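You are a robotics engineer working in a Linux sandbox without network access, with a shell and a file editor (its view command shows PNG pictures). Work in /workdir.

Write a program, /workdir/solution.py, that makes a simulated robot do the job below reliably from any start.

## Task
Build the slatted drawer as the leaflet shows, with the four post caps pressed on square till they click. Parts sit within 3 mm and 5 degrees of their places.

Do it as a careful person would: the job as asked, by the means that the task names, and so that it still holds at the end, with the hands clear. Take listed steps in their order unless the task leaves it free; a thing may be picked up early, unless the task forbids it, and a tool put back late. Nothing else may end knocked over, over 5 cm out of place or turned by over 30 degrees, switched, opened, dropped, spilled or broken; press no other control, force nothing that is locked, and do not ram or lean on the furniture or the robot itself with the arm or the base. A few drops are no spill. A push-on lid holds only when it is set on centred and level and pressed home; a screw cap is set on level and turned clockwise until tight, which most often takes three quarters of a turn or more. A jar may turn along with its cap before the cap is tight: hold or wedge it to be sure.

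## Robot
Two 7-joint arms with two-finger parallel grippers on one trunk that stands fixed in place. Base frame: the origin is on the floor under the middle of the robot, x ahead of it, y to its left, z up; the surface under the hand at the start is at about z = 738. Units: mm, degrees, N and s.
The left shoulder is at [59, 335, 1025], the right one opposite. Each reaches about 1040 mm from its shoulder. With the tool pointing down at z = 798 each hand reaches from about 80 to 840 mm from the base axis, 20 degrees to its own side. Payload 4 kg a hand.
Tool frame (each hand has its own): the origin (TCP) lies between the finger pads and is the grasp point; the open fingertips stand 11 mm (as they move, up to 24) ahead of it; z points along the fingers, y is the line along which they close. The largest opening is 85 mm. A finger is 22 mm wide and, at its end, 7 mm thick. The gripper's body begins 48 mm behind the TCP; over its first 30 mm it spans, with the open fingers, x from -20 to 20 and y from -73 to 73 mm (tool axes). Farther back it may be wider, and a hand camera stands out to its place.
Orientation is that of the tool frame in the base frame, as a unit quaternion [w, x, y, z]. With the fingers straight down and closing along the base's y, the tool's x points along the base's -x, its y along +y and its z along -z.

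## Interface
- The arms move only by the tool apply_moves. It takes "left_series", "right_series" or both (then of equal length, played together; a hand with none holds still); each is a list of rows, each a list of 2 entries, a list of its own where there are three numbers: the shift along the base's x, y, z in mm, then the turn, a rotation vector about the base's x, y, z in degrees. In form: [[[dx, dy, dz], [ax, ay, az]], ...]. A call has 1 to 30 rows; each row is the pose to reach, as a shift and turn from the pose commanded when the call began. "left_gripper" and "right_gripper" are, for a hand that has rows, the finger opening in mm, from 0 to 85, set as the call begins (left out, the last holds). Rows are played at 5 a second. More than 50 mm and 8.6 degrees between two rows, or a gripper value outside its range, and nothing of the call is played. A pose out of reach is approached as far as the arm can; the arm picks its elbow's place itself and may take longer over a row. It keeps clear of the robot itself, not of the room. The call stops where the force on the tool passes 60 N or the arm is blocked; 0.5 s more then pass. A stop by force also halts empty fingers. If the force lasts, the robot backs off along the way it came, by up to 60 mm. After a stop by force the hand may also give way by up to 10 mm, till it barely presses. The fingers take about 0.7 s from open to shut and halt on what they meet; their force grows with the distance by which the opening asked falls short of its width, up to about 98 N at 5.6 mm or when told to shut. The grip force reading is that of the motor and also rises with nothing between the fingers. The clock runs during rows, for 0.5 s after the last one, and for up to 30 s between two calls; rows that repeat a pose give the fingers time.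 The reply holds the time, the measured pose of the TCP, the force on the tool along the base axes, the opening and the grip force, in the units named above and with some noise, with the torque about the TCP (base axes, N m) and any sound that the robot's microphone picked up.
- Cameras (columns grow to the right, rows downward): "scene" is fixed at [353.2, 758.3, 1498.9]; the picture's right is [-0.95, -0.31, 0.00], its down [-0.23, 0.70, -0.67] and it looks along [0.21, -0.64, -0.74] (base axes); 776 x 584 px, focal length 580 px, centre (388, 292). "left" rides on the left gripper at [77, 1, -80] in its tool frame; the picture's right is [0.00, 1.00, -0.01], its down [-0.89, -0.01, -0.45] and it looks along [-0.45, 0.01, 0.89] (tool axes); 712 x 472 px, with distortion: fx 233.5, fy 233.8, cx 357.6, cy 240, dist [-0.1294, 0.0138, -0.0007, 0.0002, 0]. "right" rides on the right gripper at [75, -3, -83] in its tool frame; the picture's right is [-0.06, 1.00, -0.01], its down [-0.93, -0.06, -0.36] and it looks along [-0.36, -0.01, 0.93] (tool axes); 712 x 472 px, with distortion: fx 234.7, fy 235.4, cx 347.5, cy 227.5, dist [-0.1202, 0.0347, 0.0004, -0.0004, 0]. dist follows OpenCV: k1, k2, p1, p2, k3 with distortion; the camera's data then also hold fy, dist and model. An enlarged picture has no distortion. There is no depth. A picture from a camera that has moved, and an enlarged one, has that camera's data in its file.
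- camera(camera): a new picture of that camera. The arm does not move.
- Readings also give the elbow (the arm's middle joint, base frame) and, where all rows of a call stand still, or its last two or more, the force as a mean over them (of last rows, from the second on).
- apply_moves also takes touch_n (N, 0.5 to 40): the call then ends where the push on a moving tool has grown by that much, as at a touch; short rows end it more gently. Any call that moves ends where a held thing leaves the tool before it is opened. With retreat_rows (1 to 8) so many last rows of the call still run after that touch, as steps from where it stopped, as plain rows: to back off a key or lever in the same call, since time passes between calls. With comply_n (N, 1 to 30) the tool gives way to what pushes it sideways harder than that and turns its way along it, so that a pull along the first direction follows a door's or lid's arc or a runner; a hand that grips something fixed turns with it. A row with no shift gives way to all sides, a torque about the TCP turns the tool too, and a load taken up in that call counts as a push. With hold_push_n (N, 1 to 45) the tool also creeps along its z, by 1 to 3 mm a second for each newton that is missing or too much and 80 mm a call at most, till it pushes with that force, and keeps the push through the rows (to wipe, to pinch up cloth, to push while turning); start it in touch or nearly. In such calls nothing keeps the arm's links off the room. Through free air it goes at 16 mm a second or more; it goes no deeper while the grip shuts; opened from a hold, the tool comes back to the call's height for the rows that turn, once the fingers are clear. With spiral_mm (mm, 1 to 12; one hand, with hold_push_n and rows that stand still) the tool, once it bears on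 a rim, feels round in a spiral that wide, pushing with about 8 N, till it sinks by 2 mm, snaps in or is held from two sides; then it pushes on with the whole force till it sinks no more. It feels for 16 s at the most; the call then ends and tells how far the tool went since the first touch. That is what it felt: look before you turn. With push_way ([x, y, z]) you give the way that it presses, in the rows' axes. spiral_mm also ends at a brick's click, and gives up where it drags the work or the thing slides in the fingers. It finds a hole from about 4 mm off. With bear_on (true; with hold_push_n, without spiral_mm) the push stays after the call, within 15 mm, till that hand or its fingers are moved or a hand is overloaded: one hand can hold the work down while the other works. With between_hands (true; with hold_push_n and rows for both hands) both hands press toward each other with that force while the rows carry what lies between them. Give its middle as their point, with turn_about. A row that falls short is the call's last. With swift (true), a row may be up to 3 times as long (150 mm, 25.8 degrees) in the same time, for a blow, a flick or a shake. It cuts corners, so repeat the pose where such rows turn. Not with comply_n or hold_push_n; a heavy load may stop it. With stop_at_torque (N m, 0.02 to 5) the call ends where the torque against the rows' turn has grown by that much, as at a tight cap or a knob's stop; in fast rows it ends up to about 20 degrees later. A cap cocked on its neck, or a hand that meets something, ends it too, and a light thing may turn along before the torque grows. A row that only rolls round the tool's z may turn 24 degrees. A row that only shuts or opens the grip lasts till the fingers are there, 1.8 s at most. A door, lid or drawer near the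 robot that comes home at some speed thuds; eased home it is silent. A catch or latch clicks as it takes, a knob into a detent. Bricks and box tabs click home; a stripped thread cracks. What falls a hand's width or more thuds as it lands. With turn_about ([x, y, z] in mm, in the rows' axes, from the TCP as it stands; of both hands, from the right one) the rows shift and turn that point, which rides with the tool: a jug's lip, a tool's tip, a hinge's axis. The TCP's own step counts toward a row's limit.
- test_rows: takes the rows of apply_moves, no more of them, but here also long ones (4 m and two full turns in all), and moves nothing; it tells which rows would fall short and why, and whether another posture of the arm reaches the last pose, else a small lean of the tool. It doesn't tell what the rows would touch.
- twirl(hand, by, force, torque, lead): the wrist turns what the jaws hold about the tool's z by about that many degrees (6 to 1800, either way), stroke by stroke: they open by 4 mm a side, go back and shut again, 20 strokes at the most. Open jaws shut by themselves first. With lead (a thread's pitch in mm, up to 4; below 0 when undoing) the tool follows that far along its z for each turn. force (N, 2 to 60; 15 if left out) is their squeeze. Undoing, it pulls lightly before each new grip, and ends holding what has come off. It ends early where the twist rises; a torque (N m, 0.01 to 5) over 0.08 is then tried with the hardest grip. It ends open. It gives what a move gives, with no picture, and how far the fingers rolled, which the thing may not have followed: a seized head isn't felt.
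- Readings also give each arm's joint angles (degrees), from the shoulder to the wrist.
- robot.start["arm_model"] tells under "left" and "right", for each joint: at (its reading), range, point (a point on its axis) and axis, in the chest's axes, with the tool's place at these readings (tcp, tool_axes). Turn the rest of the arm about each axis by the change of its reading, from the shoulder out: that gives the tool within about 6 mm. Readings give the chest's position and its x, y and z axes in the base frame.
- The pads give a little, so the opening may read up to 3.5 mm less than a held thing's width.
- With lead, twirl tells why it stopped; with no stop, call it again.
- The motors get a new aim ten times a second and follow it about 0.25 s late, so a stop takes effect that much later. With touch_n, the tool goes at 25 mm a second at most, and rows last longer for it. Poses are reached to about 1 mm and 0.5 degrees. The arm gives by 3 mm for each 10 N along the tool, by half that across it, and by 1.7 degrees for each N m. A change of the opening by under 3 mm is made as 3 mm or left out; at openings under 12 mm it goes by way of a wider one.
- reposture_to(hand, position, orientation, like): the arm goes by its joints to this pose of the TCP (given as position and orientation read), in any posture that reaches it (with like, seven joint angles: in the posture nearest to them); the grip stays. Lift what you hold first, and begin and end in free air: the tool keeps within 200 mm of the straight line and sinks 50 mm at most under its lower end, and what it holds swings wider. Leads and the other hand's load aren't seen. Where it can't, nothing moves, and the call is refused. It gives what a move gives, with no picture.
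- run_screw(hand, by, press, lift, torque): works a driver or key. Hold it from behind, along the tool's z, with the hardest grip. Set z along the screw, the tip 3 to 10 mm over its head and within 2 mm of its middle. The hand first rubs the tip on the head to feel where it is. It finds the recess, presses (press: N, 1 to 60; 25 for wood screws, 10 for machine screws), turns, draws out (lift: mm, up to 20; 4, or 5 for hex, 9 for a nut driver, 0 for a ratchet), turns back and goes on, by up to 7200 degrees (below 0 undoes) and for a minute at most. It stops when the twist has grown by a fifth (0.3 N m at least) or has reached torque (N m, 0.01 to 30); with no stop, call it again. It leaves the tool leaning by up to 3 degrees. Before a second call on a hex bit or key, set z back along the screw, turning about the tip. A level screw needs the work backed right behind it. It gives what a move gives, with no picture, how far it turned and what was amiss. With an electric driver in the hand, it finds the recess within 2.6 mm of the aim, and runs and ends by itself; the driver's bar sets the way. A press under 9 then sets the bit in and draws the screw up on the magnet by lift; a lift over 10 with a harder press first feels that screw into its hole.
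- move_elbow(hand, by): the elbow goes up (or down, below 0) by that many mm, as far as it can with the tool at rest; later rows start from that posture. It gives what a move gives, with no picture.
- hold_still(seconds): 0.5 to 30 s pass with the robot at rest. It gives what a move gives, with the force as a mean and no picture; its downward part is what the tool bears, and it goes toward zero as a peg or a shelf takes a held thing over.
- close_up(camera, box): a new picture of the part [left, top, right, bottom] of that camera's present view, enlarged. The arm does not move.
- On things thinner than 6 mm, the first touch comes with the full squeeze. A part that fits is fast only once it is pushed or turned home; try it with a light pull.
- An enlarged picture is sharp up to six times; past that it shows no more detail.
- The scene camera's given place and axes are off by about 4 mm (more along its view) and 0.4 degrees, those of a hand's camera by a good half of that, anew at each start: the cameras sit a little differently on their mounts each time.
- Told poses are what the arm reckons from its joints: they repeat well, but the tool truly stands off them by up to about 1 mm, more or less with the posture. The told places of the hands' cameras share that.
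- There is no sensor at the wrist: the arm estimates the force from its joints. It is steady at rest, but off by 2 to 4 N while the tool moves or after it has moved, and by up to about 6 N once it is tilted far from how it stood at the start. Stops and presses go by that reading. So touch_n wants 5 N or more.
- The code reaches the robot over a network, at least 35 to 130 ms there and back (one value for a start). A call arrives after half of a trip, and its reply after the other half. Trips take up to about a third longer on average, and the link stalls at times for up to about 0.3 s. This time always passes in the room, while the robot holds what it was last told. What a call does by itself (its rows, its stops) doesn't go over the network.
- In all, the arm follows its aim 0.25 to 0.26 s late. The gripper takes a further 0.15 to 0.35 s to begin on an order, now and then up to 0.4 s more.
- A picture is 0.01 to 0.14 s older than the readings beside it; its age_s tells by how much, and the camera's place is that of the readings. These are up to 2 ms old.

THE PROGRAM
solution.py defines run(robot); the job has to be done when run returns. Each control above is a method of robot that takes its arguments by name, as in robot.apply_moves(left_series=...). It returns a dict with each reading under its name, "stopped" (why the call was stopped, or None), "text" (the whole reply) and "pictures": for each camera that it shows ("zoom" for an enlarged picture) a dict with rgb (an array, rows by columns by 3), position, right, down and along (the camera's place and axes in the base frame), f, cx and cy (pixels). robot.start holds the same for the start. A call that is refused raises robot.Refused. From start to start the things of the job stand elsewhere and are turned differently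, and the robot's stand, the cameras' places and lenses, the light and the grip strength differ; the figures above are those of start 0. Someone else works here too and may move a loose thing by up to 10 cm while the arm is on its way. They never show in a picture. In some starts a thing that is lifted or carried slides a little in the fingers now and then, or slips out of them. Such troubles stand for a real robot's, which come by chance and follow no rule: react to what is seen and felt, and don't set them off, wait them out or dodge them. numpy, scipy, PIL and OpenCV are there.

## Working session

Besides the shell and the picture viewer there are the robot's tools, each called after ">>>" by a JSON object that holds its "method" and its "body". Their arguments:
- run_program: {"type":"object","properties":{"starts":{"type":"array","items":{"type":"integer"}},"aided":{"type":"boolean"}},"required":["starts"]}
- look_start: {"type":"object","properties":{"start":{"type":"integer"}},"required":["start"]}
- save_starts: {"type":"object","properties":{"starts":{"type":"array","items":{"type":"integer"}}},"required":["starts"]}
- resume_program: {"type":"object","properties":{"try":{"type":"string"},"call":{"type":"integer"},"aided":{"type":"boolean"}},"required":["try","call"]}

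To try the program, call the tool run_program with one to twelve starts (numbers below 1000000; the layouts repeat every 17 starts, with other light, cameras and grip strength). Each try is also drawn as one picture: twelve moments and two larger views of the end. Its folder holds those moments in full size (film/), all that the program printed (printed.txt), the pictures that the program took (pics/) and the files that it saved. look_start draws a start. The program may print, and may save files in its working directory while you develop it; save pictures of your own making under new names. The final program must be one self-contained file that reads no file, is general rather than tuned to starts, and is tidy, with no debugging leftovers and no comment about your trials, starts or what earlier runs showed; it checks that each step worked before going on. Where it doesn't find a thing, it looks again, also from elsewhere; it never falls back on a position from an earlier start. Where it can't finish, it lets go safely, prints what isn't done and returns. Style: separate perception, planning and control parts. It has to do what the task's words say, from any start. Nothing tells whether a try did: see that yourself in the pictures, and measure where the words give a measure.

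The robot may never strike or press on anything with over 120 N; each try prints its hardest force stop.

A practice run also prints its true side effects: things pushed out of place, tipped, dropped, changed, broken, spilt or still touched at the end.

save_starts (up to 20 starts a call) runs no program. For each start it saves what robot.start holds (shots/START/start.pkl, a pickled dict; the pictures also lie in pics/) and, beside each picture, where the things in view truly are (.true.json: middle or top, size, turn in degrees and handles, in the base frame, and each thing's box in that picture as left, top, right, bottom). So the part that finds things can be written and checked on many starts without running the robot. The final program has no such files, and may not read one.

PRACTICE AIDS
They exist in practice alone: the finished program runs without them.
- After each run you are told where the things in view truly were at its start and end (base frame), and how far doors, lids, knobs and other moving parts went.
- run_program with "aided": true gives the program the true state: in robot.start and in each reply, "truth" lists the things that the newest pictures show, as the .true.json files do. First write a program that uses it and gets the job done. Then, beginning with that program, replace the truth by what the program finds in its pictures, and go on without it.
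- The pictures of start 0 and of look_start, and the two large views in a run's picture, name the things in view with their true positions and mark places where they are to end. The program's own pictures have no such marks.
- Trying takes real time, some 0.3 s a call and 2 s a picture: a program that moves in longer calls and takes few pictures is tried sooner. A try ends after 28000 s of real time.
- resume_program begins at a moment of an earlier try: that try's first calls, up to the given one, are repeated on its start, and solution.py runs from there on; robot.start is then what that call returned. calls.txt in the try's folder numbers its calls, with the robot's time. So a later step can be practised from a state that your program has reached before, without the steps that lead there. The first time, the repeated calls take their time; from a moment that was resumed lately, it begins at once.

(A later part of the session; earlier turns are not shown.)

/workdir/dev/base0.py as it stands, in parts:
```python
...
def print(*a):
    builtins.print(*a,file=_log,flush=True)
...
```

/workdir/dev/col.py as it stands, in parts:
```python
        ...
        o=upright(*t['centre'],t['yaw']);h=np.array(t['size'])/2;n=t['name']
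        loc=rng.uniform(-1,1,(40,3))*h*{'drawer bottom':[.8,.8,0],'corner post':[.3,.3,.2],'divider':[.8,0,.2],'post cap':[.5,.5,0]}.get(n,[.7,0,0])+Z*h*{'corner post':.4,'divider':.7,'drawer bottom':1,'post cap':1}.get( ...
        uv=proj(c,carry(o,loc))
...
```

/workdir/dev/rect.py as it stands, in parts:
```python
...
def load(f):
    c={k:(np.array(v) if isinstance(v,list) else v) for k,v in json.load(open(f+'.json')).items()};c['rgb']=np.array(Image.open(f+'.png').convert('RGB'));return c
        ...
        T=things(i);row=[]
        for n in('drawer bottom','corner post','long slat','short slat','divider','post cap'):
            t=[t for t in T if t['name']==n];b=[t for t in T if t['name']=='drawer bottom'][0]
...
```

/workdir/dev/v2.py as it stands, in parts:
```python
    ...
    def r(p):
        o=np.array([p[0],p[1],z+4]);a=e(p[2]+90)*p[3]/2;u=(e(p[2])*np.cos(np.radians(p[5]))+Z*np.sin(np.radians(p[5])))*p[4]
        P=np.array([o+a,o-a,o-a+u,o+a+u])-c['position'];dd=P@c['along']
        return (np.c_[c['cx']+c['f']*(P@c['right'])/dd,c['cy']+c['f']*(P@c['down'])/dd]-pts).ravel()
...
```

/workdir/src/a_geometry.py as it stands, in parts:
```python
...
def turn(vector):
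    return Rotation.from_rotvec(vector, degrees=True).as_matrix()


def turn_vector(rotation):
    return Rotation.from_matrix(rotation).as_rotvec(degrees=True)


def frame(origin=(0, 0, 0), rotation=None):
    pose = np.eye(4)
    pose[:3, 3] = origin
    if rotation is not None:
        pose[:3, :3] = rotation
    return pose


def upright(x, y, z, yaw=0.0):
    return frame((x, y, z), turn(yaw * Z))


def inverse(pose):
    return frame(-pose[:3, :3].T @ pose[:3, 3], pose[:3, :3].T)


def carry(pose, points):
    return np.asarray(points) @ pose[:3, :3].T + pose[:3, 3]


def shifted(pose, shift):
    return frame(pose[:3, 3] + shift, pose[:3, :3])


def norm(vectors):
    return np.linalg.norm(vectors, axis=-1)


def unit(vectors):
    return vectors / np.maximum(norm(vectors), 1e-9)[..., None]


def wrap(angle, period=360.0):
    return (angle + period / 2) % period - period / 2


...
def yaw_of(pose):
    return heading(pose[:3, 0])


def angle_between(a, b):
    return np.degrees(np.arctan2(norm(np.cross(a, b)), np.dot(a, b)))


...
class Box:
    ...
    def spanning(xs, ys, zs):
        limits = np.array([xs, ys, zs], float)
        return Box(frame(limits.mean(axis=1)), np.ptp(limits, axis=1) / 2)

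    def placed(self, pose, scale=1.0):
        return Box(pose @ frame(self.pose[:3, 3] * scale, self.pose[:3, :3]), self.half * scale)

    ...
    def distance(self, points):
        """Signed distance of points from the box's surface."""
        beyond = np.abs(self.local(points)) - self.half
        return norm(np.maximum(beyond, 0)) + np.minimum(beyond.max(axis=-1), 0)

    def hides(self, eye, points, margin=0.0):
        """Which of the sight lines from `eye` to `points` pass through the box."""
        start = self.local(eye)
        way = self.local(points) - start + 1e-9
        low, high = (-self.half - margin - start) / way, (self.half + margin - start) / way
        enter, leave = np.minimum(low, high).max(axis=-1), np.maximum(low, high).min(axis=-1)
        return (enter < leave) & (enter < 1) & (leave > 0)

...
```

View /workdir/dev/m.jpg

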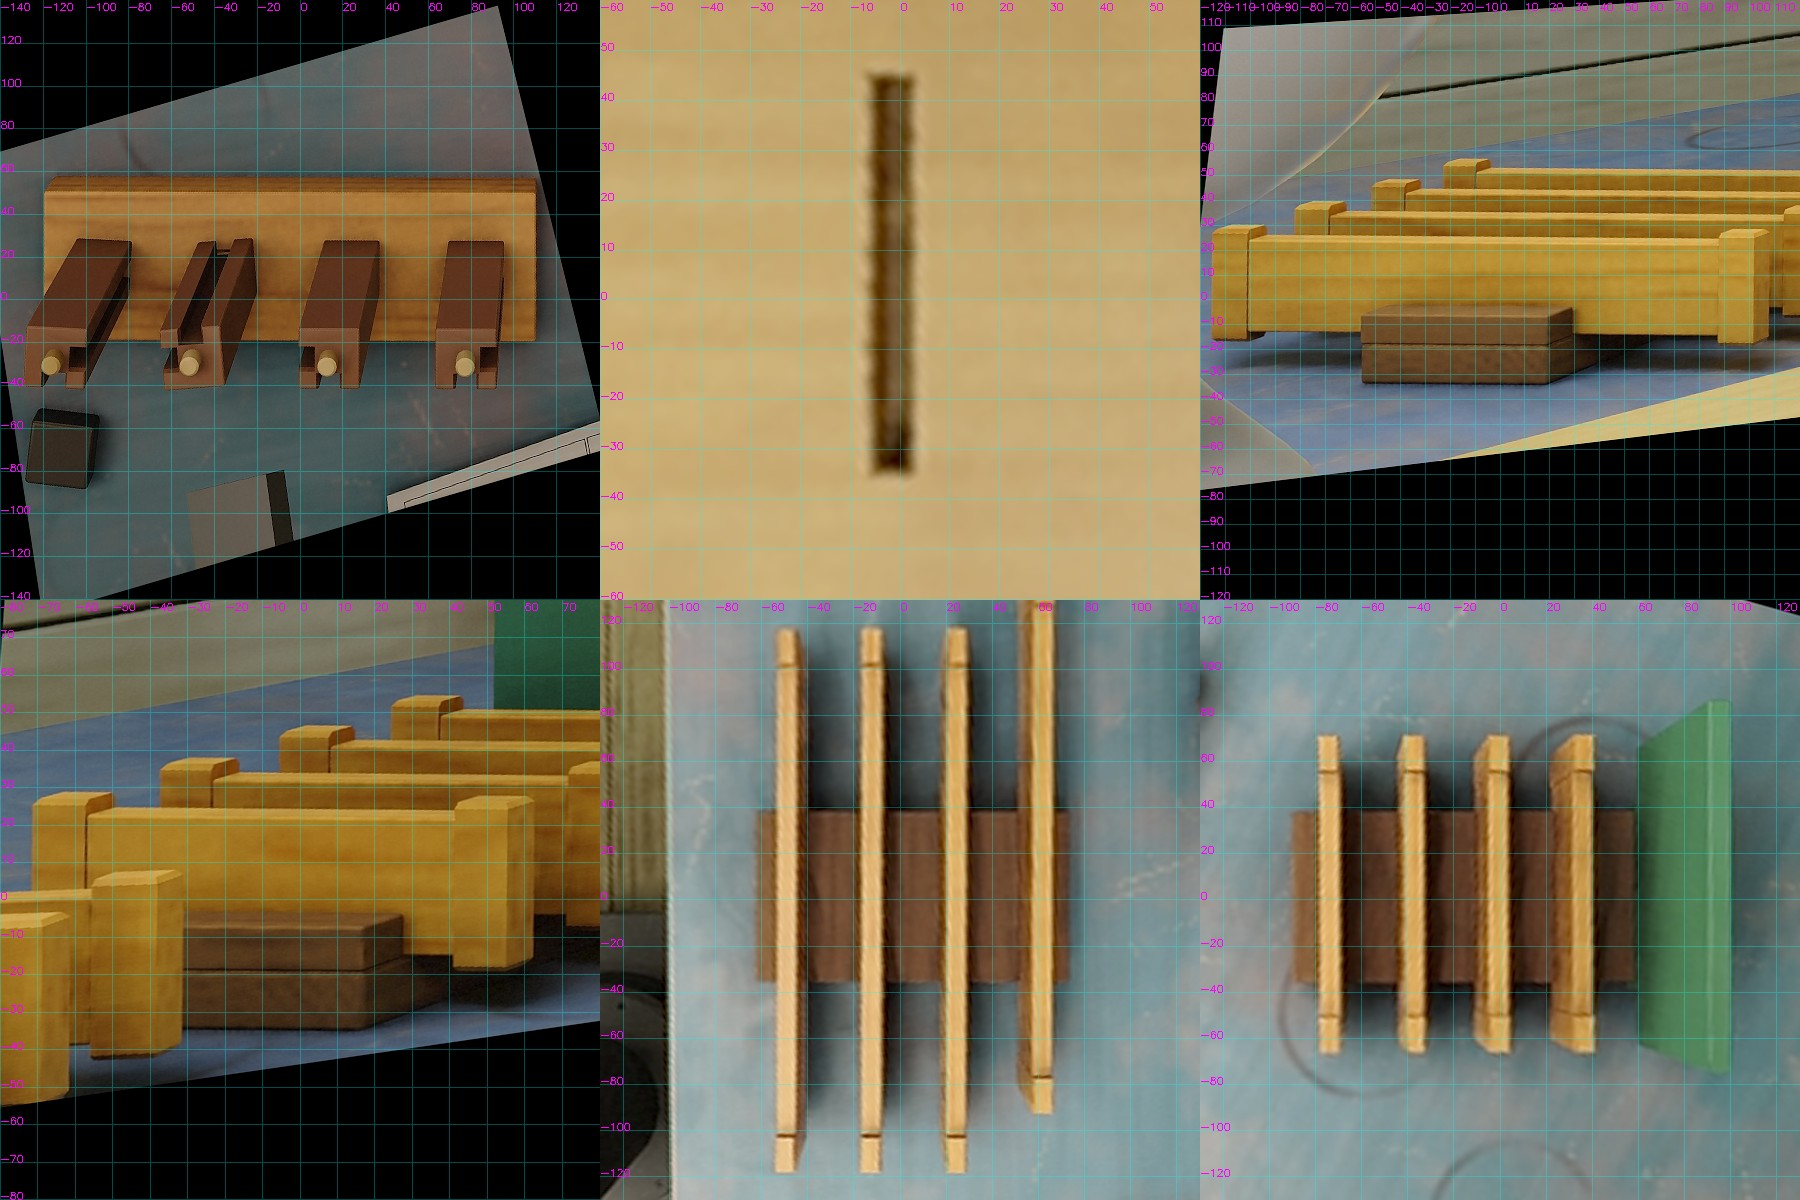

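```bash
cd /workdir; cat > src/b_models.py <<'E'


# ======================================================================================
# Models: the kit at its nominal size (a start scales all of it by one factor), the gripper
# ======================================================================================

BOTTOM, POST, LONG, SHORT, DIVIDER, CAP = (
    "drawer bottom", "corner post", "long slat", "short slat", "divider", "post cap")
LEAFLET, HOLDER, LONG_RACK, SHORT_RACK = "leaflet", "post holder", "long rack", "short rack"

PLATE = 18.0                # thickness of the bottom and of the post holder
SOCKET = (116.0, 71.0)      # a socket's middle, from the bottom's middle
POST_HEIGHT, TENON, STUD = 93.0, 12.0, 7.6
SLAT_HEIGHT, EAR = 45.15, 4.0
DIVIDER_HEIGHT, TAB = 76.0, 11.0
CAP_HEIGHT = 14.0
RACK_FLOOR, RACK_HEIGHT, RACK_PITCH = 16.0, 28.0, 34.0
LEAFLET_SLOPE = 62.0


@dataclass
class Edge:
    """A convex edge between two faces, rounded with `radius`."""
    start: np.ndarray
    end: np.ndarray
    normals: tuple
    radius: float


@dataclass
class Shape:
    material: str
    boxes: list
    edges: list = field(default_factory=list)
    symmetry: float = 180.0     # the smallest turn about z that leaves the shape as it is


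def rectangle(half_x, half_y, x=0.0, y=0.0):
    return [(x + i * half_x, y + j * half_y) for i, j in ((1, -1), (1, 1), (-1, 1), (-1, -1))]


def rim_edges(outline, level, facing, radius, axes=np.eye(3)):
    """The edges round a flat face, given by its anticlockwise outline (clockwise for a hole)."""
    corners = [np.array([*corner, level]) @ axes for corner in outline]
    return [Edge(a, b, (facing * axes[2], unit(np.cross(b - a, axes[2]))), radius)
            for a, b in zip(corners, corners[1:] + corners[:1])]


def prism_edges(outline, low, high, radius, axes=np.eye(3)):
    under = rim_edges(outline, low, -1, radius, axes)
    over = rim_edges(outline, high, 1, radius, axes)
    sides = [(under[i - 1].normals[1], under[i].normals[1]) for i in range(len(outline))]
    return under + over + [Edge(a.start, b.start, normals, radius)
                           for a, b, normals in zip(under, over, sides)
                           if np.cross(*normals) @ axes[2] > 0]


def block_shape(material, half_x, half_y, low, high, radius=1.0, symmetry=180.0):
    return Shape(material, [Box.spanning((-half_x, half_x), (-half_y, half_y), (low, high))],
                 prism_edges(rectangle(half_x, half_y), low, high, radius), symmetry)


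def board_shape(material, right_half, blocks):
    """An 8 mm board in the x-z plane, from the right half of its outline, bottom to top."""
    outline = right_half + [(-x, z) for x, z in reversed(right_half)]
    return Shape(material, [Box.spanning(xs, (-4, 4), zs) for xs, zs in blocks],
                 prism_edges(outline, -4, 4, 1.0, np.array([X, Z, -Y])))


def slat_shape(length):
    end, neck, top = length / 2, length / 2 - 14, SLAT_HEIGHT
    return board_shape(
        "wood", [(neck, EAR), (neck, 0), (end, 0), (end, top), (neck, top), (neck, top - EAR)],
        [((-end, end), (EAR, top - EAR)), ((neck, end), (0, top)), ((-end, -neck), (0, top))])


def post_shape():
    """Stands on its shoulder at z = 0, with grooves toward +x and +y."""
    side, floor, lip, tall = 13, 6, 4.4, (0, POST_HEIGHT)
    outline = [(side, -side), (side, -lip), (floor, -lip), (floor, lip), (side, lip), (side, side),
               (lip, side), (lip, floor), (-lip, floor), (-lip, side), (-side, side), (-side, -side)]
    blocks = [((-side, floor), (-side, floor), tall), ((-side, side), (-side, -lip), tall),
              ((-side, -lip), (-side, side), tall), ((lip, side), (lip, side), tall),
              ((-4, 4), (-4, 4), (0, POST_HEIGHT + STUD)), ((-7, 7), (-7, 7), (-TENON, 0))]
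    return Shape("red", [Box.spanning(*block) for block in blocks],
                 prism_edges(outline, *tall, 0.9), 360.0)


def bottom_shape():
    """Its top face is at z = 0; the holes show at the foot of their 1 mm chamfers."""
    holes = [rectangle(7.25, 7.25, x, y) for x, y in rectangle(*SOCKET)] + [rectangle(4.3, 40.3)]
    edges = prism_edges(rectangle(130, 85), -PLATE, 0, 1.0)
    for hole in holes:
        edges += rim_edges(hole[::-1], -1, 1, 0.0)
    return Shape("wood", [Box.spanning((-130, 130), (-85, 85), (-PLATE, -1))], edges)


SHAPES = {
    BOTTOM: bottom_shape(),
    POST: post_shape(),
    LONG: slat_shape(216.6),
    SHORT: slat_shape(126.6),
    DIVIDER: board_shape("green", [(40, -TAB), (40, 0), (64.6, 0), (64.6, DIVIDER_HEIGHT)],
                         [((-64.6, 64.6), (0, DIVIDER_HEIGHT)), ((-40, 40), (-TAB, 10))]),
    CAP: block_shape("black", 15, 15, 0, CAP_HEIGHT, 2.0, 90.0),
    HOLDER: block_shape("wood", 115, 35, 0, PLATE),
    LONG_RACK: block_shape("brown", 37, 2 * RACK_PITCH, 0, RACK_HEIGHT),
    SHORT_RACK: block_shape("brown", 37, 2.5 * RACK_PITCH, 0, RACK_HEIGHT),
    LEAFLET: Shape("white", [Box.spanning((0, 305), (-205, 205), (-120, 0))],
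                   rim_edges(rectangle(150, 205, 150), 0, 1, 0.0), 360.0),
}


@dataclass(eq=False)
class Body:
    kind: str
    pose: np.ndarray
    scale: float

    @property
    def shape(self):
        return SHAPES[self.kind]

    def at(self, pose):
        return Body(self.kind, pose, self.scale)

    def boxes(self):
        return [box.placed(self.pose, self.scale) for box in self.shape.boxes]

    def bounds(self):
        low = np.min([box.pose[:3, 3] - box.half for box in self.shape.boxes], axis=0)
        high = np.max([box.pose[:3, 3] + box.half for box in self.shape.boxes], axis=0)
        return Box.spanning(*zip(low, high)).placed(self.pose, self.scale)

    def middle(self):
        return self.bounds().pose[:3, 3]


def fingertip(gap):
    """How far the fingertips stand ahead of the TCP at an opening."""
    return 24 - 13 * (np.clip(gap, 0, 85) / 85) ** 2.7


def finger_boxes(gap):
    """Pads, fingers, links and palm in the tool frame."""
    tip, inner = fingertip(gap), gap / 2
    one_side = [(11, (inner, inner + 5), (tip - 38, tip)),
                (8, (inner, inner + 11.5), (tip - 38, tip - 5)),
                (19, (inner, inner + 32), (tip - 58, tip - 37)),
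                (20, (min(inner, 7), max(inner + 31, 55)), (-55, tip - 55))]
    return [Box.spanning((-x, x), side * np.array(ys), zs)
            for x, ys, zs in one_side for side in (1, -1)
            ] + [Box.spanning((-20, 20), (-70, 70), (-100, -48))]


HOUSING_BOXES = [Box.spanning((-38, 38), (-42, 42), (-170, -100)),      # motor
                 Box.spanning((-56, -30), (-17, 17), (-120, -78)),      # connector
                 Box.spanning((62, 106), (-18, 18), (-120, -76)),       # camera
                 Box.spanning((30, 80), (-47, 47), (-162, -138))]       # wrist module
E
cat > src/c_perception.py <<'E'


# ======================================================================================
# Perception
# ======================================================================================

TABLE_AREA = ((170, -780), (1010, 840))
MAP_CELL = 2.0


def ramp(value, zero, one):
    return np.clip((value - zero) / (one - zero), 0, 1)


def likeness(rgb, material):
    """How much colours look like a material, from 0 to 1, whatever the exposure."""
    log = np.log(rgb + 5)
    red, yellow = log[..., 0] - log[..., 1], log[..., 1] - log[..., 2]
    if material == "wood":
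        return ramp(yellow, 0.15, 0.3) * ramp(red, -0.15, 0) * ramp(yellow - red, -0.12, 0.05)
    if material == "red":
        return ramp(red, 0.18, 0.33) * ramp(1.5 * red - yellow, -0.12, 0.08)
    if material == "brown":
        return ramp(red + yellow, 0.25, 0.5)
    if material == "green":
        return ramp(red, -0.1, -0.3) * ramp(yellow, 0.02, 0.15)
    if material == "black":
        return ramp(red + yellow, -0.2, -0.05) * ramp(red, 0.42, 0.28) * ramp(yellow, 0.5, 0.33)
    if material == "table":
        return ramp(red + yellow, 0.3, 0.1) * ramp(yellow, 0.25, 0.1)
    return ramp(red + yellow, -0.15, -0.02) * ramp(red + yellow, 0.6, 0.4)


@dataclass(eq=False)
class Mount:
    """How a hand's camera really sits, relative to the place that is told."""
    correction: np.ndarray = field(default_factory=lambda: np.eye(4))


class View:
    """An undistorted picture from a hand's camera, with the tool's pose when it was taken."""

    def __init__(self, picture, mount, tool, gap):
        self.rgb = cv2.GaussianBlur(np.asarray(picture["rgb"], np.float32), (0, 0), 0.6)
        axes = np.column_stack([picture[name] for name in ("right", "down", "along")])
        self.told = frame(picture["position"], Rotation.from_matrix(axes).as_matrix())
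        self.focal = picture["f"]
        self.centre = np.array([picture["cx"], picture["cy"]]) - 0.5
        self.size = np.array(self.rgb.shape[1::-1])
        self.mount, self.tool = mount, tool
        self.fingers = [box.placed(tool) for box in finger_boxes(gap)]
        self._free = None

    @property
    def pose(self):
        return self.told @ self.mount.correction

    def pixels(self, points, pose=None):
        local = carry(inverse(self.pose if pose is None else pose), points)
        depth = np.maximum(local[..., 2:], 1e-3)
        return np.clip(self.centre + self.focal * local[..., :2] / depth, -9e3, 9e3)

    def colours(self, pixels):
        return cv2.remap(self.rgb, pixels.astype(np.float32), None, cv2.INTER_LINEAR,
                         borderMode=cv2.BORDER_REPLICATE)

    def shows(self, points, screens, pose=None):
        """Which points are in the picture and hidden neither by the fingers nor by `screens`."""
        pose = self.pose if pose is None else pose
        pixels = self.pixels(points, pose)
        seen = np.all((pixels > 4) & (pixels < self.size - 5), axis=-1)
        for box in self.fingers:
            seen[seen] = ~box.hides(pose[:3, 3], points[seen], 1.0)
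        for box in screens:
            seen[seen] = ~box.hides(pose[:3, 3], points[seen], -0.3)
        return seen

    def free(self, pixels):
        """1 where pixels show the room, fading to 0 at the fingers and the picture's border."""
        if self._free is None:
            grid = np.stack(np.meshgrid(*(np.arange(0, n, 8) for n in self.size)), axis=-1)
            rays = np.dstack([(grid - self.centre) / self.focal, np.ones(grid.shape[:2])])
            seen = self.shows(carry(self.pose, 400 * rays), []).astype(np.float32)
            self._free = cv2.erode(seen, np.ones((3, 3)))
        return cv2.remap(self._free, (pixels / 8).astype(np.float32), None, cv2.INTER_LINEAR)


# ---- Fitting models to the edges in pictures -----------------------------------------

def edge_points(bodies, spacing):
    """Points along the bodies' edges: place, direction, face normals, radius, length, material."""
    rows, materials = [], []
    for body in bodies:
        rotation = body.pose[:3, :3]
        for edge in body.shape.edges:
            length = norm(edge.end - edge.start) - 3
            count = int(np.ceil(length / spacing))
            way = unit(edge.end - edge.start)
            places = edge.start + np.outer(1.5 + (np.arange(count) + 0.5) * length / count, way)
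            rest = [*rotation @ way, *rotation @ edge.normals[0], *rotation @ edge.normals[1],
                    edge.radius, length / count]
            rows.append(np.hstack([carry(body.pose, places * body.scale), np.tile(rest, (count, 1))]))
            materials += [body.shape.material] * count
    return np.vstack(rows), np.array(materials)


def edge_profiles(view, pose, samples, screens, taps):
    """Scans a picture across the visible model edges, at the offsets `taps`.

    Returns, for each sample: its place, the direction of the scan, the length of edge that it
    stands for, the size of a pixel there, and the edge strength at each tap.
    """
    rows, materials = samples
    eye = pose[:3, 3]
    sight = unit(eye - rows[:, :3])
    facing = np.stack([(rows[:, 6:9] * sight).sum(1), (rows[:, 9:12] * sight).sum(1)])
    keep = (facing.max(0) > 0.03) & (norm(np.cross(rows[:, 3:6], sight)) > 0.12)
    keep[keep] = view.shows(rows[keep, :3], screens, pose)
    if keep.sum() < 4:
        return None
    rows, materials, sight = rows[keep], materials[keep], sight[keep]
    crease = facing.min(0)[keep] > 0.03
    along, corner, radius = rows[:, 3:6], rows[:, 6:9] + rows[:, 9:12], rows[:, 12:13]
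    across = np.cross(along, sight)
    length = rows[:, 13] * norm(across) * np.where(crease & (radius[:, 0] > 0), 0.35, 1)
    across = unit(across) * np.where((across * corner).sum(1) < 0, -1, 1)[:, None]
    places = rows[:, :3] + radius * (np.where(crease[:, None], unit(corner), across) - corner)

    pixel = 1 / norm(view.pixels(places + across, pose) - view.pixels(places, pose))
    scan = places[:, None] + taps[:, None] * across[:, None]
    stride = along[:, None] * np.clip(2 * pixel, 0.5, 1.2)[:, None, None]
    rgb = sum(view.colours(view.pixels(scan + k * stride, pose)) for k in (-1, 0, 1)) / 3
    step = taps[1] - taps[0]
    blur = max(np.median(pixel), 0.22) / step
    rgb = cv2.GaussianBlur(rgb, (0, 1), 0.7 * blur)
    level = cv2.GaussianBlur(rgb.mean(axis=2), (0, 1), 8 * blur) + 20
    contrast = norm(np.gradient(rgb, axis=1)) * 2 * blur / level
    inside = np.roll(rgb, int(np.ceil(2 * blur)), axis=1)
    for material in set(materials):
        own = materials == material
        like = cv2.GaussianBlur(likeness(inside[own], material), (0, 1), 2 * blur)
        contrast[own] *= ramp(like, -0.08, 0.45)
    return places, across, length, pixel, contrast / (contrast + 0.2)


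@dataclass
class Scan:
    """Edge strengths across model edges, and how the unknowns shift those edges."""
    slopes: np.ndarray
    length: np.ndarray
    pixel: np.ndarray
    strength: np.ndarray
    taps: np.ndarray

    def best_on_grid(self, reach):
        """The shift and turn, within `reach`, that lays most of the model on edges."""
        lever = np.percentile(np.abs(self.slopes[:, :6]), 95, axis=0)
        stride = max(1.0, np.median(self.pixel))
        ticks = [np.linspace(-r, r, 2 * min(int(np.ceil(r * arm / stride)), 10) + 1)
                 for r, arm in zip(reach, lever)]
        grid = np.stack(np.meshgrid(*ticks), axis=-1).reshape(-1, 6)
        step = self.taps[1] - self.taps[0]
        some = np.unique(np.linspace(0, len(self.length) - 1, 500).astype(int))
        wide = cv2.dilate(self.strength[some], np.ones((1, int(stride / step) | 1)))
        wide = cv2.GaussianBlur(wide, (0, 1), 0.3 * stride / step)
        index = np.rint((grid @ self.slopes[some, :6].T - self.taps[0]) / step).astype(int)
        score = wide[np.arange(len(some)), np.clip(index, 0, len(self.taps) - 1)] @ self.length[some]
        return grid[np.argmax(score * (1 - 0.02 * norm(grid / np.maximum(reach, 1e-6))))]

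    def nearest_edges(self, expected, width):
        """Offset and strength of the likeliest edge near each sample's expected offset."""
        s, row = self.strength, np.arange(len(self.length))
        peaks = s[:, 1:-1] * ((s[:, 1:-1] >= s[:, :-2]) & (s[:, 1:-1] > s[:, 2:]))
        near = np.exp(-0.5 * ((self.taps[1:-1] - expected[:, None]) / width[:, None]) ** 2)
        k = np.argmax(peaks * near, axis=1) + 1
        bend = np.minimum(s[row, k - 1] - 2 * s[row, k] + s[row, k + 1], -1e-6)
        fine = np.clip(0.5 * (s[row, k - 1] - s[row, k + 1]) / bend, -0.5, 0.5)
        return self.taps[k] + fine * (self.taps[1] - self.taps[0]), peaks[row, k - 1]

    def solve(self, so_far, prior):
        """Robust least squares. Returns the unknowns' change and spread, and the edges' support."""
        change, tolerance = np.zeros(len(prior)), np.maximum(0.55, self.pixel)
        scaled = self.slopes * prior
        for widen in (2.5, 2.0, 1.5, 1.0, 1.0):
            expected = self.slopes @ change
            offset, strength = self.nearest_edges(expected, widen * tolerance)
            miss = np.abs(offset - expected) / (widen * tolerance)
            weight = (ramp(strength, 0.1, 0.6) * np.clip(1 - (miss / 2) ** 2, 0, 1) ** 2
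                      * self.length / 25 / (0.35 * tolerance) ** 2)
            spread = np.linalg.inv((scaled.T * weight) @ scaled + np.eye(len(prior)))
            change = prior * (spread @ ((scaled.T * weight) @ offset - so_far / prior))
        support = np.average(ramp(strength, 0.1, 0.3) * ramp(miss, 1.6, 0.8), weights=self.length)
        return change, prior * np.sqrt(np.diag(spread)), support


@dataclass
class Fit:
    """`motion` takes the bodies to where they are seen; `support` is the share of edges found."""
    motion: np.ndarray
    growth: float = 1.0
    support: float = 0.0
    spread: np.ndarray = field(default_factory=lambda: np.full(6, np.inf))
    corrections: dict = field(default_factory=dict)


def twist(values):
    return frame(values[:3], turn(values[3:6]))


def twist_slopes(pose, places, across):
    """How far edges shift for each mm along and each degree about the axes of `pose`."""
    rotation = pose[:3, :3]
    return np.hstack([across @ rotation,
                      np.radians(np.cross(places - pose[:3, 3], across) @ rotation)])


def fit(bodies, views, sigma, reach=None, others=(), pivot=None, growth=0.0, mounts=()):
    """Moves `bodies`, as one, onto their edges in `views`.

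    `sigma` is the doubt in their pose and `reach` the range that is searched, both as shifts
    and turns in the frame `pivot`. `others` may hide them. With `growth`, their size is fitted
    too, and so are the corrections of the cameras in `mounts`.
    """
    pivot = bodies[0].pose if pivot is None else pivot
    wobble = 0.4 if len(views) > 1 else 0.0
    prior = np.maximum(1e-6, [*sigma, growth, *([2.5] * 3 + [0.3] * 3) * len(mounts),
                              *[wobble] * (3 * len(views))])
    unknowns = np.zeros(len(prior))
    of_mount = {mount: slice(7 + 6 * i, 13 + 6 * i) for i, mount in enumerate(mounts)}
    first = 7 + 6 * len(mounts)
    of_view = [slice(first + 3 * i, first + 3 * i + 3) for i in range(len(views))]
    spacing = np.clip(max(norm(body.bounds().half) for body in bodies) / 25, 1.5, 6)
    near = [box for other in others if norm(other.middle() - bodies[0].middle()) < 330
            for box in other.boxes()]

    def scan(span):
        motion = pivot @ twist(unknowns) @ inverse(pivot)
        moved = [Body(b.kind, motion @ b.pose, b.scale * (1 + unknowns[6])) for b in bodies]
        samples = edge_points(moved, spacing)
        screens = [box for body in moved for box in body.boxes()] + near
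        step = np.clip(0.6 * min(norm(view.pose[:3, 3] - moved[0].middle()) / view.focal
                                 for view in views), max(0.15, span / 70), 0.7)
        taps, parts = np.arange(-span, span, step), []
        for view, own in zip(views, of_view):
            mount = of_mount.get(view.mount)
            pose = shifted(view.pose @ twist(unknowns[mount]) if mount else view.pose, unknowns[own])
            profiles = edge_profiles(view, pose, samples, screens, taps)
            if profiles:
                places, across = profiles[:2]
                slopes = np.zeros((len(places), len(prior)))
                slopes[:, :6] = twist_slopes(shifted(pivot, pivot[:3, :3] @ unknowns[:3]), places, across)
                slopes[:, 6] = ((places - moved[0].pose[:3, 3]) * across).sum(1)
                slopes[:, own] = -across
                if mount:
                    slopes[:, mount] = -twist_slopes(pose, places, across)
                parts.append((slopes, *profiles[2:]))
        return Scan(*map(np.concatenate, zip(*parts)), taps) if parts else None

    if reach is not None:
        lever = max(norm(body.bounds().outline(1e3) - pivot[:3, 3]).max() for body in bodies)
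        coarse = scan(4 + norm(reach[:3]) + lever * np.radians(norm(reach[3:])))
        if coarse:
            unknowns[:6] = coarse.best_on_grid(np.array(reach, float))
    for _ in range(4):
        fine = scan(7.0)
        if fine is None:
            return Fit(np.eye(4))
        change, spread, support = fine.solve(unknowns, prior)
        unknowns += change
        if np.abs(fine.slopes @ change).max() < 0.7:
            break
    return Fit(pivot @ twist(unknowns) @ inverse(pivot), 1 + unknowns[6], support, spread[:6],
               {mount: mount.correction @ twist(unknowns[own]) for mount, own in of_mount.items()})


def fit_resting(bodies, views, others, shift=6.0, yaw=4.0, height=0.7, **options):
    """Fits bodies that can only have slid and turned on what they stand on."""
    pivot = upright(*bodies[0].middle(), yaw_of(bodies[0].pose))
    return fit(bodies, views, (shift, shift, height, 0.1, 0.1, yaw),
               (shift, shift, height if height > 2 else 0, 0, 0, yaw), others, pivot, **options)


def groove_turn(post, views, others):
    """The quarter turn that lays the model's grooves on the notches in the post's top.

    Returns that turn and how clearly it beats the next best.
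    """
    patch = np.array([(x, y, 0) for x in (-1.5, 0, 1.5) for y in (-2, 0, 2)])
    quarters = [turn(90 * k * Z) for k in range(4)]
    spots = np.array([(patch + (9.5, y, POST_HEIGHT)) @ q.T for y in (0, 9.3) for q in quarters])
    spots = carry(post.pose, spots * post.scale)
    stud = Box.spanning((-4.7, 4.7), (-4.7, 4.7), (POST_HEIGHT, POST_HEIGHT + STUD))
    screens = [stud.placed(post.pose, post.scale)] + [other.bounds() for other in others]
    total, weights = np.zeros(4), np.full(4, 1e-6)
    for view in views:
        seen = view.shows(spots, screens)
        if seen[4:].sum() >= len(patch):
            log = np.log(view.colours(view.pixels(spots)) + 10)
            unlike = np.minimum(norm(log[:4] - np.median(log[4:][seen[4:]], axis=0)), 1.0)
            sharp = (view.focal / norm(view.pose[:3, 3] - spots[0, 0])) ** 2
            total += sharp * (unlike * seen[:4]).sum(1)
            weights += sharp * seen[:4].sum(1)
    notch = (total + 0.4e-6) / weights
    pairs = notch + np.roll(notch, -1)
    return 90 * np.argmax(pairs), np.diff(np.sort(pairs))[-1]


# ---- Finding things on the table -----------------------------------------------------

def plan_map(views, height, area, cue):
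    """A cue's value over the plane at `height`, from the views that look most steeply on it."""
    xs, ys = (np.arange(low, high, MAP_CELL) for low, high in zip(*area))
    cells = np.stack([*np.meshgrid(xs, ys, indexing="ij"), np.full((len(xs), len(ys)), height)], -1)
    total, weights = np.zeros(cells.shape[:2]), np.full(cells.shape[:2], 1e-6)
    for view in views:
        pixels, sight = view.pixels(cells), view.pose[:3, 3] - cells
        weight = view.free(pixels) * (sight[..., 2] ** 2 / (sight ** 2).sum(-1)) ** 5
        if weight.any():
            total += weight * cue(view.colours(pixels), view)
            weights += weight
    return (total / weights).astype(np.float32), cells


def cue_for(material):
    """What tells a material from its surroundings on a plan map."""
    def table_colour(view):
        some = view.rgb[::6, ::6].reshape(-1, 3)
        table = some[(likeness(some, "table") > 0.9) & (some[:, 2] > 40)]
        return np.median(table if len(table) > 50 else some, axis=0)

    def cue(rgb, view):
        if material == "black":
            dark = ramp(np.log((rgb[..., 2] + 5) / (table_colour(view)[2] + 5)), 0.2, -0.8)
            return dark * (0.3 + 0.7 * likeness(rgb, material))
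        bright = np.log((rgb[..., 0] + 5) / (table_colour(view)[0] + 5))
        if material == "white":
            return likeness(rgb, material) * ramp(bright, 0.1, 0.45)
        if material == "wood":
            return likeness(rgb, material) * ramp(bright, -0.4, 0.9)
        return likeness(rgb, material)
    return cue


def footprint_kernel(half, yaw, border=9.0):
    """Weighs a turned rectangle against a border along its sides and its ends."""
    count = int((norm(half) + border) / MAP_CELL) + 2
    cells = np.stack(np.meshgrid(*[np.arange(-count, count + 1) * MAP_CELL] * 2, indexing="ij"), -1)
    beyond = np.abs(cells @ turn(yaw * Z)[:2, :2]) - half
    within = ramp(beyond, MAP_CELL / 2, -MAP_CELL / 2)
    beside = ramp(beyond, border + MAP_CELL, border) - within
    zones = (within[..., 0] * within[..., 1], within[..., 0] * beside[..., 1],
             beside[..., 0] * within[..., 1])
    ends = 0.5 if half[0] < 2 * half[1] else 0.25
    return sum(share * zone / zone.sum() for share, zone in zip((1, ends - 1, -ends), zones))


def footprint_peaks(values, cells, half, count):
    """The likeliest places and yaws of a rectangle on a plan map, best first."""
    period = 90 if np.isclose(*half) else 180
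    yaws = np.arange(0, period, np.clip(np.degrees(max(3.5, half[1] / 8) / half[0]), 2, 10))
    best, best_yaw = np.full(values.shape, -np.inf, np.float32), np.zeros(values.shape)
    for yaw in yaws:
        score = cv2.filter2D(values, -1, footprint_kernel(half, yaw).astype(np.float32),
                             borderType=cv2.BORDER_REPLICATE)
        best_yaw[score > best] = yaw
        best = np.maximum(best, score)
    for _ in range(count):
        at = np.unravel_index(np.argmax(best), best.shape)
        if best[at] < 0.08:
            return
        yield cells[at], best_yaw[at], best[at]
        local = (cells - cells[at])[..., :2] @ turn(best_yaw[at] * Z)[:2, :2]
        best[np.all(np.abs(local) < half + 8, axis=-1)] = -np.inf


def find(model, views, known, count, area=TABLE_AREA):
    """Finds up to `count` bodies that rest as `model` does, apart from the `known` ones."""
    corners = model.bounds().outline(1e3)
    half, middle = np.ptp(corners[:, :2], axis=0) / 2, model.middle()
    standing = model.pose[2, 2] > 0.9
    top = corners[:, 2].max() - standing * model.scale * {POST: STUD, LONG: EAR, SHORT: EAR}.get(model.kind, 0)
    values, cells = plan_map(views, top, area, cue_for(model.shape.material))
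    found = []
    for place, yaw, score in footprint_peaks(values, cells, half, 3 * count + 12):
        others = [*known, *found]
        if any(other.bounds().distance(place - 2 * Z) < 3 for other in others):
            continue
        tries = [model.at(upright(*place[:2], 0, yaw + flip) @ shifted(model.pose, -middle * (X + Y)))
                 for flip in ((0,) if standing else (0, 180))]
        fits = [fit_resting([body], views, others, 6, min(15, 300 / half[0]), 1.0) for body in tries]
        body, result = max(zip(tries, fits), key=lambda pair: pair[1].support)
        DEBUG("find", model.kind, np.round(place), round(yaw), round(float(score), 2), round(result.support, 2), np.round(result.spread[:2], 1))
        if result.support > 0.55 and result.spread[:2].max() < 2.5:
            found.append(body.at(result.motion @ body.pose))
            if len(found) == count:
                break
    return found


def find_bottom(views, table, scale, height_doubt, growth):
    """Finds the drawer bottom; its height and size are fitted within the given doubts."""
    values, cells = plan_map(views, table + PLATE * scale, TABLE_AREA,
                             lambda rgb, view: likeness(rgb, "wood"))
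    best, best_support = None, 0.45
    for place, yaw, score in footprint_peaks(values, cells, scale * np.array([130, 85]), 3):
        for size in np.unique(scale + growth * np.array([-1, -0.5, 0, 0.5, 1])):
            body = Body(BOTTOM, upright(*place, yaw), size)
            result = fit_resting([body], views, (), 12, 3, height_doubt, growth=growth)
            DEBUG("bottom", np.round(place), round(yaw), round(float(score), 2), size, round(result.support, 2))
            if result.support > best_support:
                best = Body(BOTTOM, result.motion @ body.pose, size * result.growth)
                best_support = result.support
        if best_support > 0.6:
            break
    return best


def find_leaflet(views, table):
    """Finds the leaflet by its lower edge, where white paper meets the table."""
    values, cells = plan_map(views, table + 3, ((500, -600), (1200, 700)), cue_for("white"))
    ticks = np.arange(-125, 126) * MAP_CELL
    grid = np.stack(np.meshgrid(ticks, ticks, indexing="ij"), -1)
    guesses = []
    for yaw in range(-45, 46, 3):
        back, aside = np.moveaxis(grid @ turn(yaw * Z)[:2, :2], -1, 0)
        paper = (back > 0) & (back < 14) & (np.abs(aside) < 195)
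        before = (back < 0) & (back > -14) & (np.abs(aside) < 195)
        beside = (back > 0) & (back < 14) & (np.abs(np.abs(aside) - 230) < 15)
        kernel = paper / paper.sum() - 0.7 * before / before.sum() - 0.3 * beside / beside.sum()
        score = cv2.filter2D(values, -1, kernel.astype(np.float32), borderType=cv2.BORDER_REPLICATE)
        at = np.unravel_index(np.argmax(score), score.shape)
        guesses.append((score[at], upright(*cells[at], yaw)))
    score, pose = max(guesses, key=lambda guess: guess[0])
    pose = pose @ frame(rotation=turn(-LEAFLET_SLOPE * Y))
    fits = [(fit([Body(LEAFLET, pose, size)], views, (6, 20, 6, 2, 3, 2), (3, 20, 3, 0, 0, 0), growth=0.02), size)
            for size in (0.94, 0.97, 1.0, 1.03, 1.06)]
    result, size = max(fits, key=lambda pair: pair[0].support)
    DEBUG("leaflet", round(float(score), 2), [round(f.support, 2) for f, _ in fits], size * result.growth, angle_between((result.motion @ pose)[:3, 2], Z))
    return Body(LEAFLET, result.motion @ pose, size * result.growth) if score > 0.3 else None
E
cat > dev/lib.py <<'E'
import glob,sys,pickle,time,os
def DEBUG(*a):
    if os.environ.get('V'): print('   ',*a)
for f in sorted(glob.glob('/workdir/src/*.py')): exec(compile(open(f).read(),f,'exec'))
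from PIL import Image
def draw(view,bodies,others=(),k=1):
    im=cv2.resize((255*(view.rgb/255)**.8).astype('u1'),None,fx=k,fy=k,interpolation=cv2.INTER_CUBIC)
    if not bodies: return im
    rows,_=edge_points(bodies,2.0);sight=unit(view.pose[:3,3]-rows[:,:3])
    ok=np.maximum((rows[:,6:9]*sight).sum(1),(rows[:,9:12]*sight).sum(1))>0
    P=rows[ok,:3];P=P[view.shows(P,[b for o in [*bodies,*others] for b in o.boxes()])]
    for u,v in ((view.pixels(P)+.5)*k-.5).round().astype(int): im[v,u]=(0,255,255)
    return im
def mont(ims,nc,w,out='dev/m.jpg'):
    h=int(w*ims[0].shape[0]/ims[0].shape[1]);ims=[cv2.resize(i,(w,h),interpolation=cv2.INTER_AREA) if i.shape[1]!=w else i for i in ims]
    while len(ims)%nc: ims.append(ims[0]*0)
    Image.fromarray(np.vstack([np.hstack(ims[i:i+nc]) for i in range(0,len(ims),nc)])).save(out,quality=92)
E
cat > dev/t1.py <<'E'
exec(open('dev/lib.py').read())
ims=[]
for f in sorted(glob.glob('runs/006_start%s/data.pkl'%sys.argv[1])):
    d=pickle.load(open(f,'rb'));M=dict(left=Mount(),right=Mount());t0=time.time()
    mk=lambda v:View(v['pic'],M[v['side']],v['tool'],v['gap'])
    V=[mk(v) for v in d['survey']];C=[mk(v) for v in d['calib']]
    T={(t['name'],tuple(t['centre'])):t for v in d['survey']+d['calib'] for t in v['truth']}.values()
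    b=find_bottom(V,738,1.0,12,0.06);print(f,np.round(b.pose[:3,3],1),round(b.scale,4),round(time.time()-t0,1))
    r=fit([b],V+C,(5,5,5,.1,.1,2),growth=.03,mounts=list(M.values()))
    for m,c in r.corrections.items(): m.correction=c;print('  cal',np.round(c[:3,3],1),np.round(turn_vector(c[:3,:3]),2),end='')
    b=Body(BOTTOM,r.motion@b.pose,b.scale*r.growth);s=b.scale;tz=b.pose[2,3]-18*s;tb=d['truth'][0]
    print('\n  ',np.round(b.pose[:3,3],1),round(yaw_of(b.pose),1),round(s,4),round(tz,1),round(r.support,2),tb['centre'],tb['yaw'],round(sum(tb['size'][:2])/430,4),tb['foot_top_z'],round(time.time()-t0,1))
    V+=C
    known=[b,find_leaflet(V,tz)]
    for kind,z,n in((POST,18,4),(DIVIDER,27,1),(LONG,12,4),(SHORT,12,4),(CAP,0,4)):
        got=find(Body(kind,upright(0,0,tz+z*s),s),V,known,n);o=[]
        for g in got:
            c=''
            if kind==POST:
                a,c=groove_turn(g,V,[x for x in got if x is not g]);g.pose=g.pose@upright(0,0,0,a);c=' c%.1f'%c
            t=min((t for t in T if t['name']==kind),key=lambda t:norm(g.middle()-t['centre']))
            o.append('(%.1f %.1f %.1f, %.0f%s)'%(*(g.middle()-t['centre']),wrap(yaw_of(g.pose)-t['yaw'],g.shape.symmetry),c))
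        known+=got;print('  ',kind,*o,round(time.time()-t0,1))
    ims+=[draw(V[i],known) for i in(2,11)]
mont(ims[:4],2,712)
E
V=1 python3 dev/t1.py 15
```

```text
    bottom [ 646. -120.  756.] 89 0.52 0.94 0.31
    bottom [ 646. -120.  756.] 89 0.52 0.97 0.34
    bottom [ 646. -120.  756.] 89 0.52 1.0 0.35
    bottom [ 646. -120.  756.] 89 0.52 1.03 0.33
    bottom [ 646. -120.  756.] 89 0.52 1.06 0.25
    bottom [330. 296. 756.] 173 0.5 0.94 0.27
    bottom [330. 296. 756.] 173 0.5 0.97 0.33
    bottom [330. 296. 756.] 173 0.5 1.0 0.3
    bottom [330. 296. 756.] 173 0.5 1.03 0.2
    bottom [330. 296. 756.] 173 0.5 1.06 0.17
    bottom [546. 198. 756.] 66 0.49 0.94 0.31
    bottom [546. 198. 756.] 66 0.49 0.97 0.28
    bottom [546. 198. 756.] 66 0.49 1.0 0.24
    bottom [546. 198. 756.] 66 0.49 1.03 0.24
    bottom [546. 198. 756.] 66 0.49 1.06 0.24Traceback (most recent call last):
  File "/workdir/dev/t1.py", line 8, in <module>
    b=find_bottom(V,738,1.0,12,0.06);print(f,np.round(b.pose[:3,3],1),round(b.scale,4),round(time.time()-t0,1))
                                                      ^^^^^^
AttributeError: 'NoneType' object has no attribute 'pose'
```

```bash
cd /workdir; python3 - <<'E'
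import re
p='src/c_perception.py';s=open(p).read()
s=s.replace('''def footprint_kernel(half, yaw, border=9.0):
    """Weighs a turned rectangle against a border along its sides and its ends."""
    count = int((norm(half) + border) / MAP_CELL) + 2''','''def footprint_kernel(half, yaw):
    """Weighs a turned rectangle against a border along its sides and its ends."""
    slack = max(0.0, 0.25 * (half[1] - 30))
    border = 9 + 2 * slack
    count = int((norm(half) + border) / MAP_CELL) + 2''')
s=s.replace("beside = ramp(beyond, border + MAP_CELL, border) - within","beside = ramp(beyond, border + MAP_CELL, border) - ramp(beyond - slack, MAP_CELL / 2, -MAP_CELL / 2)")
s=s.replace("max(3.5, half[1] / 8)","max(3.5, half[1] / 12)")
open(p,'w').write(s)
E
V=1 python3 dev/t1.py 15
```

```text
    bottom [594. -90. 756.] 178 0.97 0.94 0.41
    bottom [594. -90. 756.] 178 0.97 0.97 0.51
    bottom [594. -90. 756.] 178 0.97 1.0 0.53
    bottom [594. -90. 756.] 178 0.97 1.03 0.88
    bottom [594. -90. 756.] 178 0.97 1.06 0.93
runs/006_start15/data.pkl [595.2 -91.2 750.8] 1.0537 3.7
  cal [ 0.7  2.6 -4.7] [ 0.   -0.07  0.15]  cal [ 1.7  2.1 -0.9] [ 0.05 -0.03 -0.04]
   [595.  -91.8 755.1] 177.4 1.05 736.2 0.94 [596.0, -92.0, 745.0] -2.0 1.0581 [736.0, 755.0] 3.8
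    leaflet 0.88 [np.float64(0.93), np.float64(0.97), np.float64(0.97), np.float64(0.87), np.float64(0.87)] 0.9542768472342252 59.8669671312927
    find corner post [ 566. -444.  853.] 40 0.5 0.33 [0.3 0.4]
    find corner post [ 562. -288.  853.] 60 0.49 0.28 [0.3 0.3]
    find corner post [ 564. -494.  853.] 70 0.48 0.33 [0.4 0.3]
    find corner post [ 568. -394.  853.] 20 0.47 0.34 [0.2 0.4]
    find corner post [ 522. -338.  853.] 40 0.4 0.24 [0.3 0.4]
    find corner post [ 568. -356.  853.] 50 0.32 0.29 [0.3 0.3]
    find corner post [650. 136. 853.] 40 0.3 0.22 [0.3 0.2]
    find corner post [582. 172. 853.] 0 0.29 0.27 [0.2 0.3]
    find corner post [ 518. -514.  853.] 80 0.28 0.28 [0.4 0.3]
    find corner post [680. 138. 853.] 40 0.27 0.2 [0.3 0.2]
    find corner post [596. 202. 853.] 10 0.25 0.31 [0.2 0.4]
    find corner post [ 552. -308.  853.] 0 0.25 0.64 [0.2 0.3]
    find corner post [ 548. -430.  853.] 80 0.23 0.68 [0.3 0.2]
    find corner post [534. 212. 853.] 20 0.23 0.23 [0.3 0.3]
    find corner post [ 520. -290.  853.] 70 0.23 0.14 [0.4 0.3]
    find corner post [ 790. -190.  853.] 80 0.23 0.16 [0.2 0.5]
    find corner post [676. 108. 853.] 40 0.22 0.18 [0.3 0.2]
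    find corner post [ 810. -118.  853.] 0 0.22 0.11 [0.6 0.2]
    find corner post [552. 182. 853.] 10 0.21 0.27 [0.2 0.3]
   corner post (-0.1 -0.5 -0.5, -1 c0.7) (-0.5 -0.2 0.2, 0 c0.7) 8.2
    find divider [784.  86. 844.] 83 0.51 0.74 [0.2 0.2]
   divider (-0.0 -1.4 -1.0, -1) 9.7
    find long slat [570. 186. 792.] 66 0.7 0.86 [0.3 0.1]
    find long slat [604. 174. 792.] 66 0.7 0.88 [0.2 0.1]
    find long slat [538. 202. 792.] 66 0.68 0.84 [0.2 0.2]
    find long slat [504. 214. 792.] 66 0.65 0.93 [0.2 0.2]
   long slat (0.2 -0.7 -0.2, 0) (0.2 -1.2 -0.2, 0) (0.4 -0.4 0.1, 0) (0.6 -0.8 -0.0, 0) 11.7
    find short slat [680. 102. 792.] 81 0.59 0.82 [0.2 0.2]
    find short slat [644. 106. 792.] 81 0.58 0.82 [0.2 0.1]
    find short slat [714.  94. 792.] 81 0.53 0.76 [0.2 0.2]
    find short slat [750.  90. 792.] 81 0.53 0.82 [0.2 0.2]
   short slat (0.3 -0.9 -0.0, -0) (-0.3 -1.3 0.0, -0) (-0.7 -1.6 0.4, -0) (-0.3 -1.9 0.5, -0) 13.6
    find post cap [ 734. -412.  751.] 20 0.71 0.89 [0.3 0.3]
    find post cap [ 708. -320.  751.] 70 0.59 0.94 [0.2 0.2]
    find post cap [ 442. -378.  751.] 60 0.5 0.94 [0.3 0.2]
    find post cap [ 544. -570.  751.] 50 0.47 0.87 [0.3 0.3]
   post cap (-0.4 0.3 -0.6, -0) (-25.3 90.9 -0.3, -40) (-101.8 194.5 0.1, 4) (-1.4 1.3 -0.1, 1) 14.5
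```

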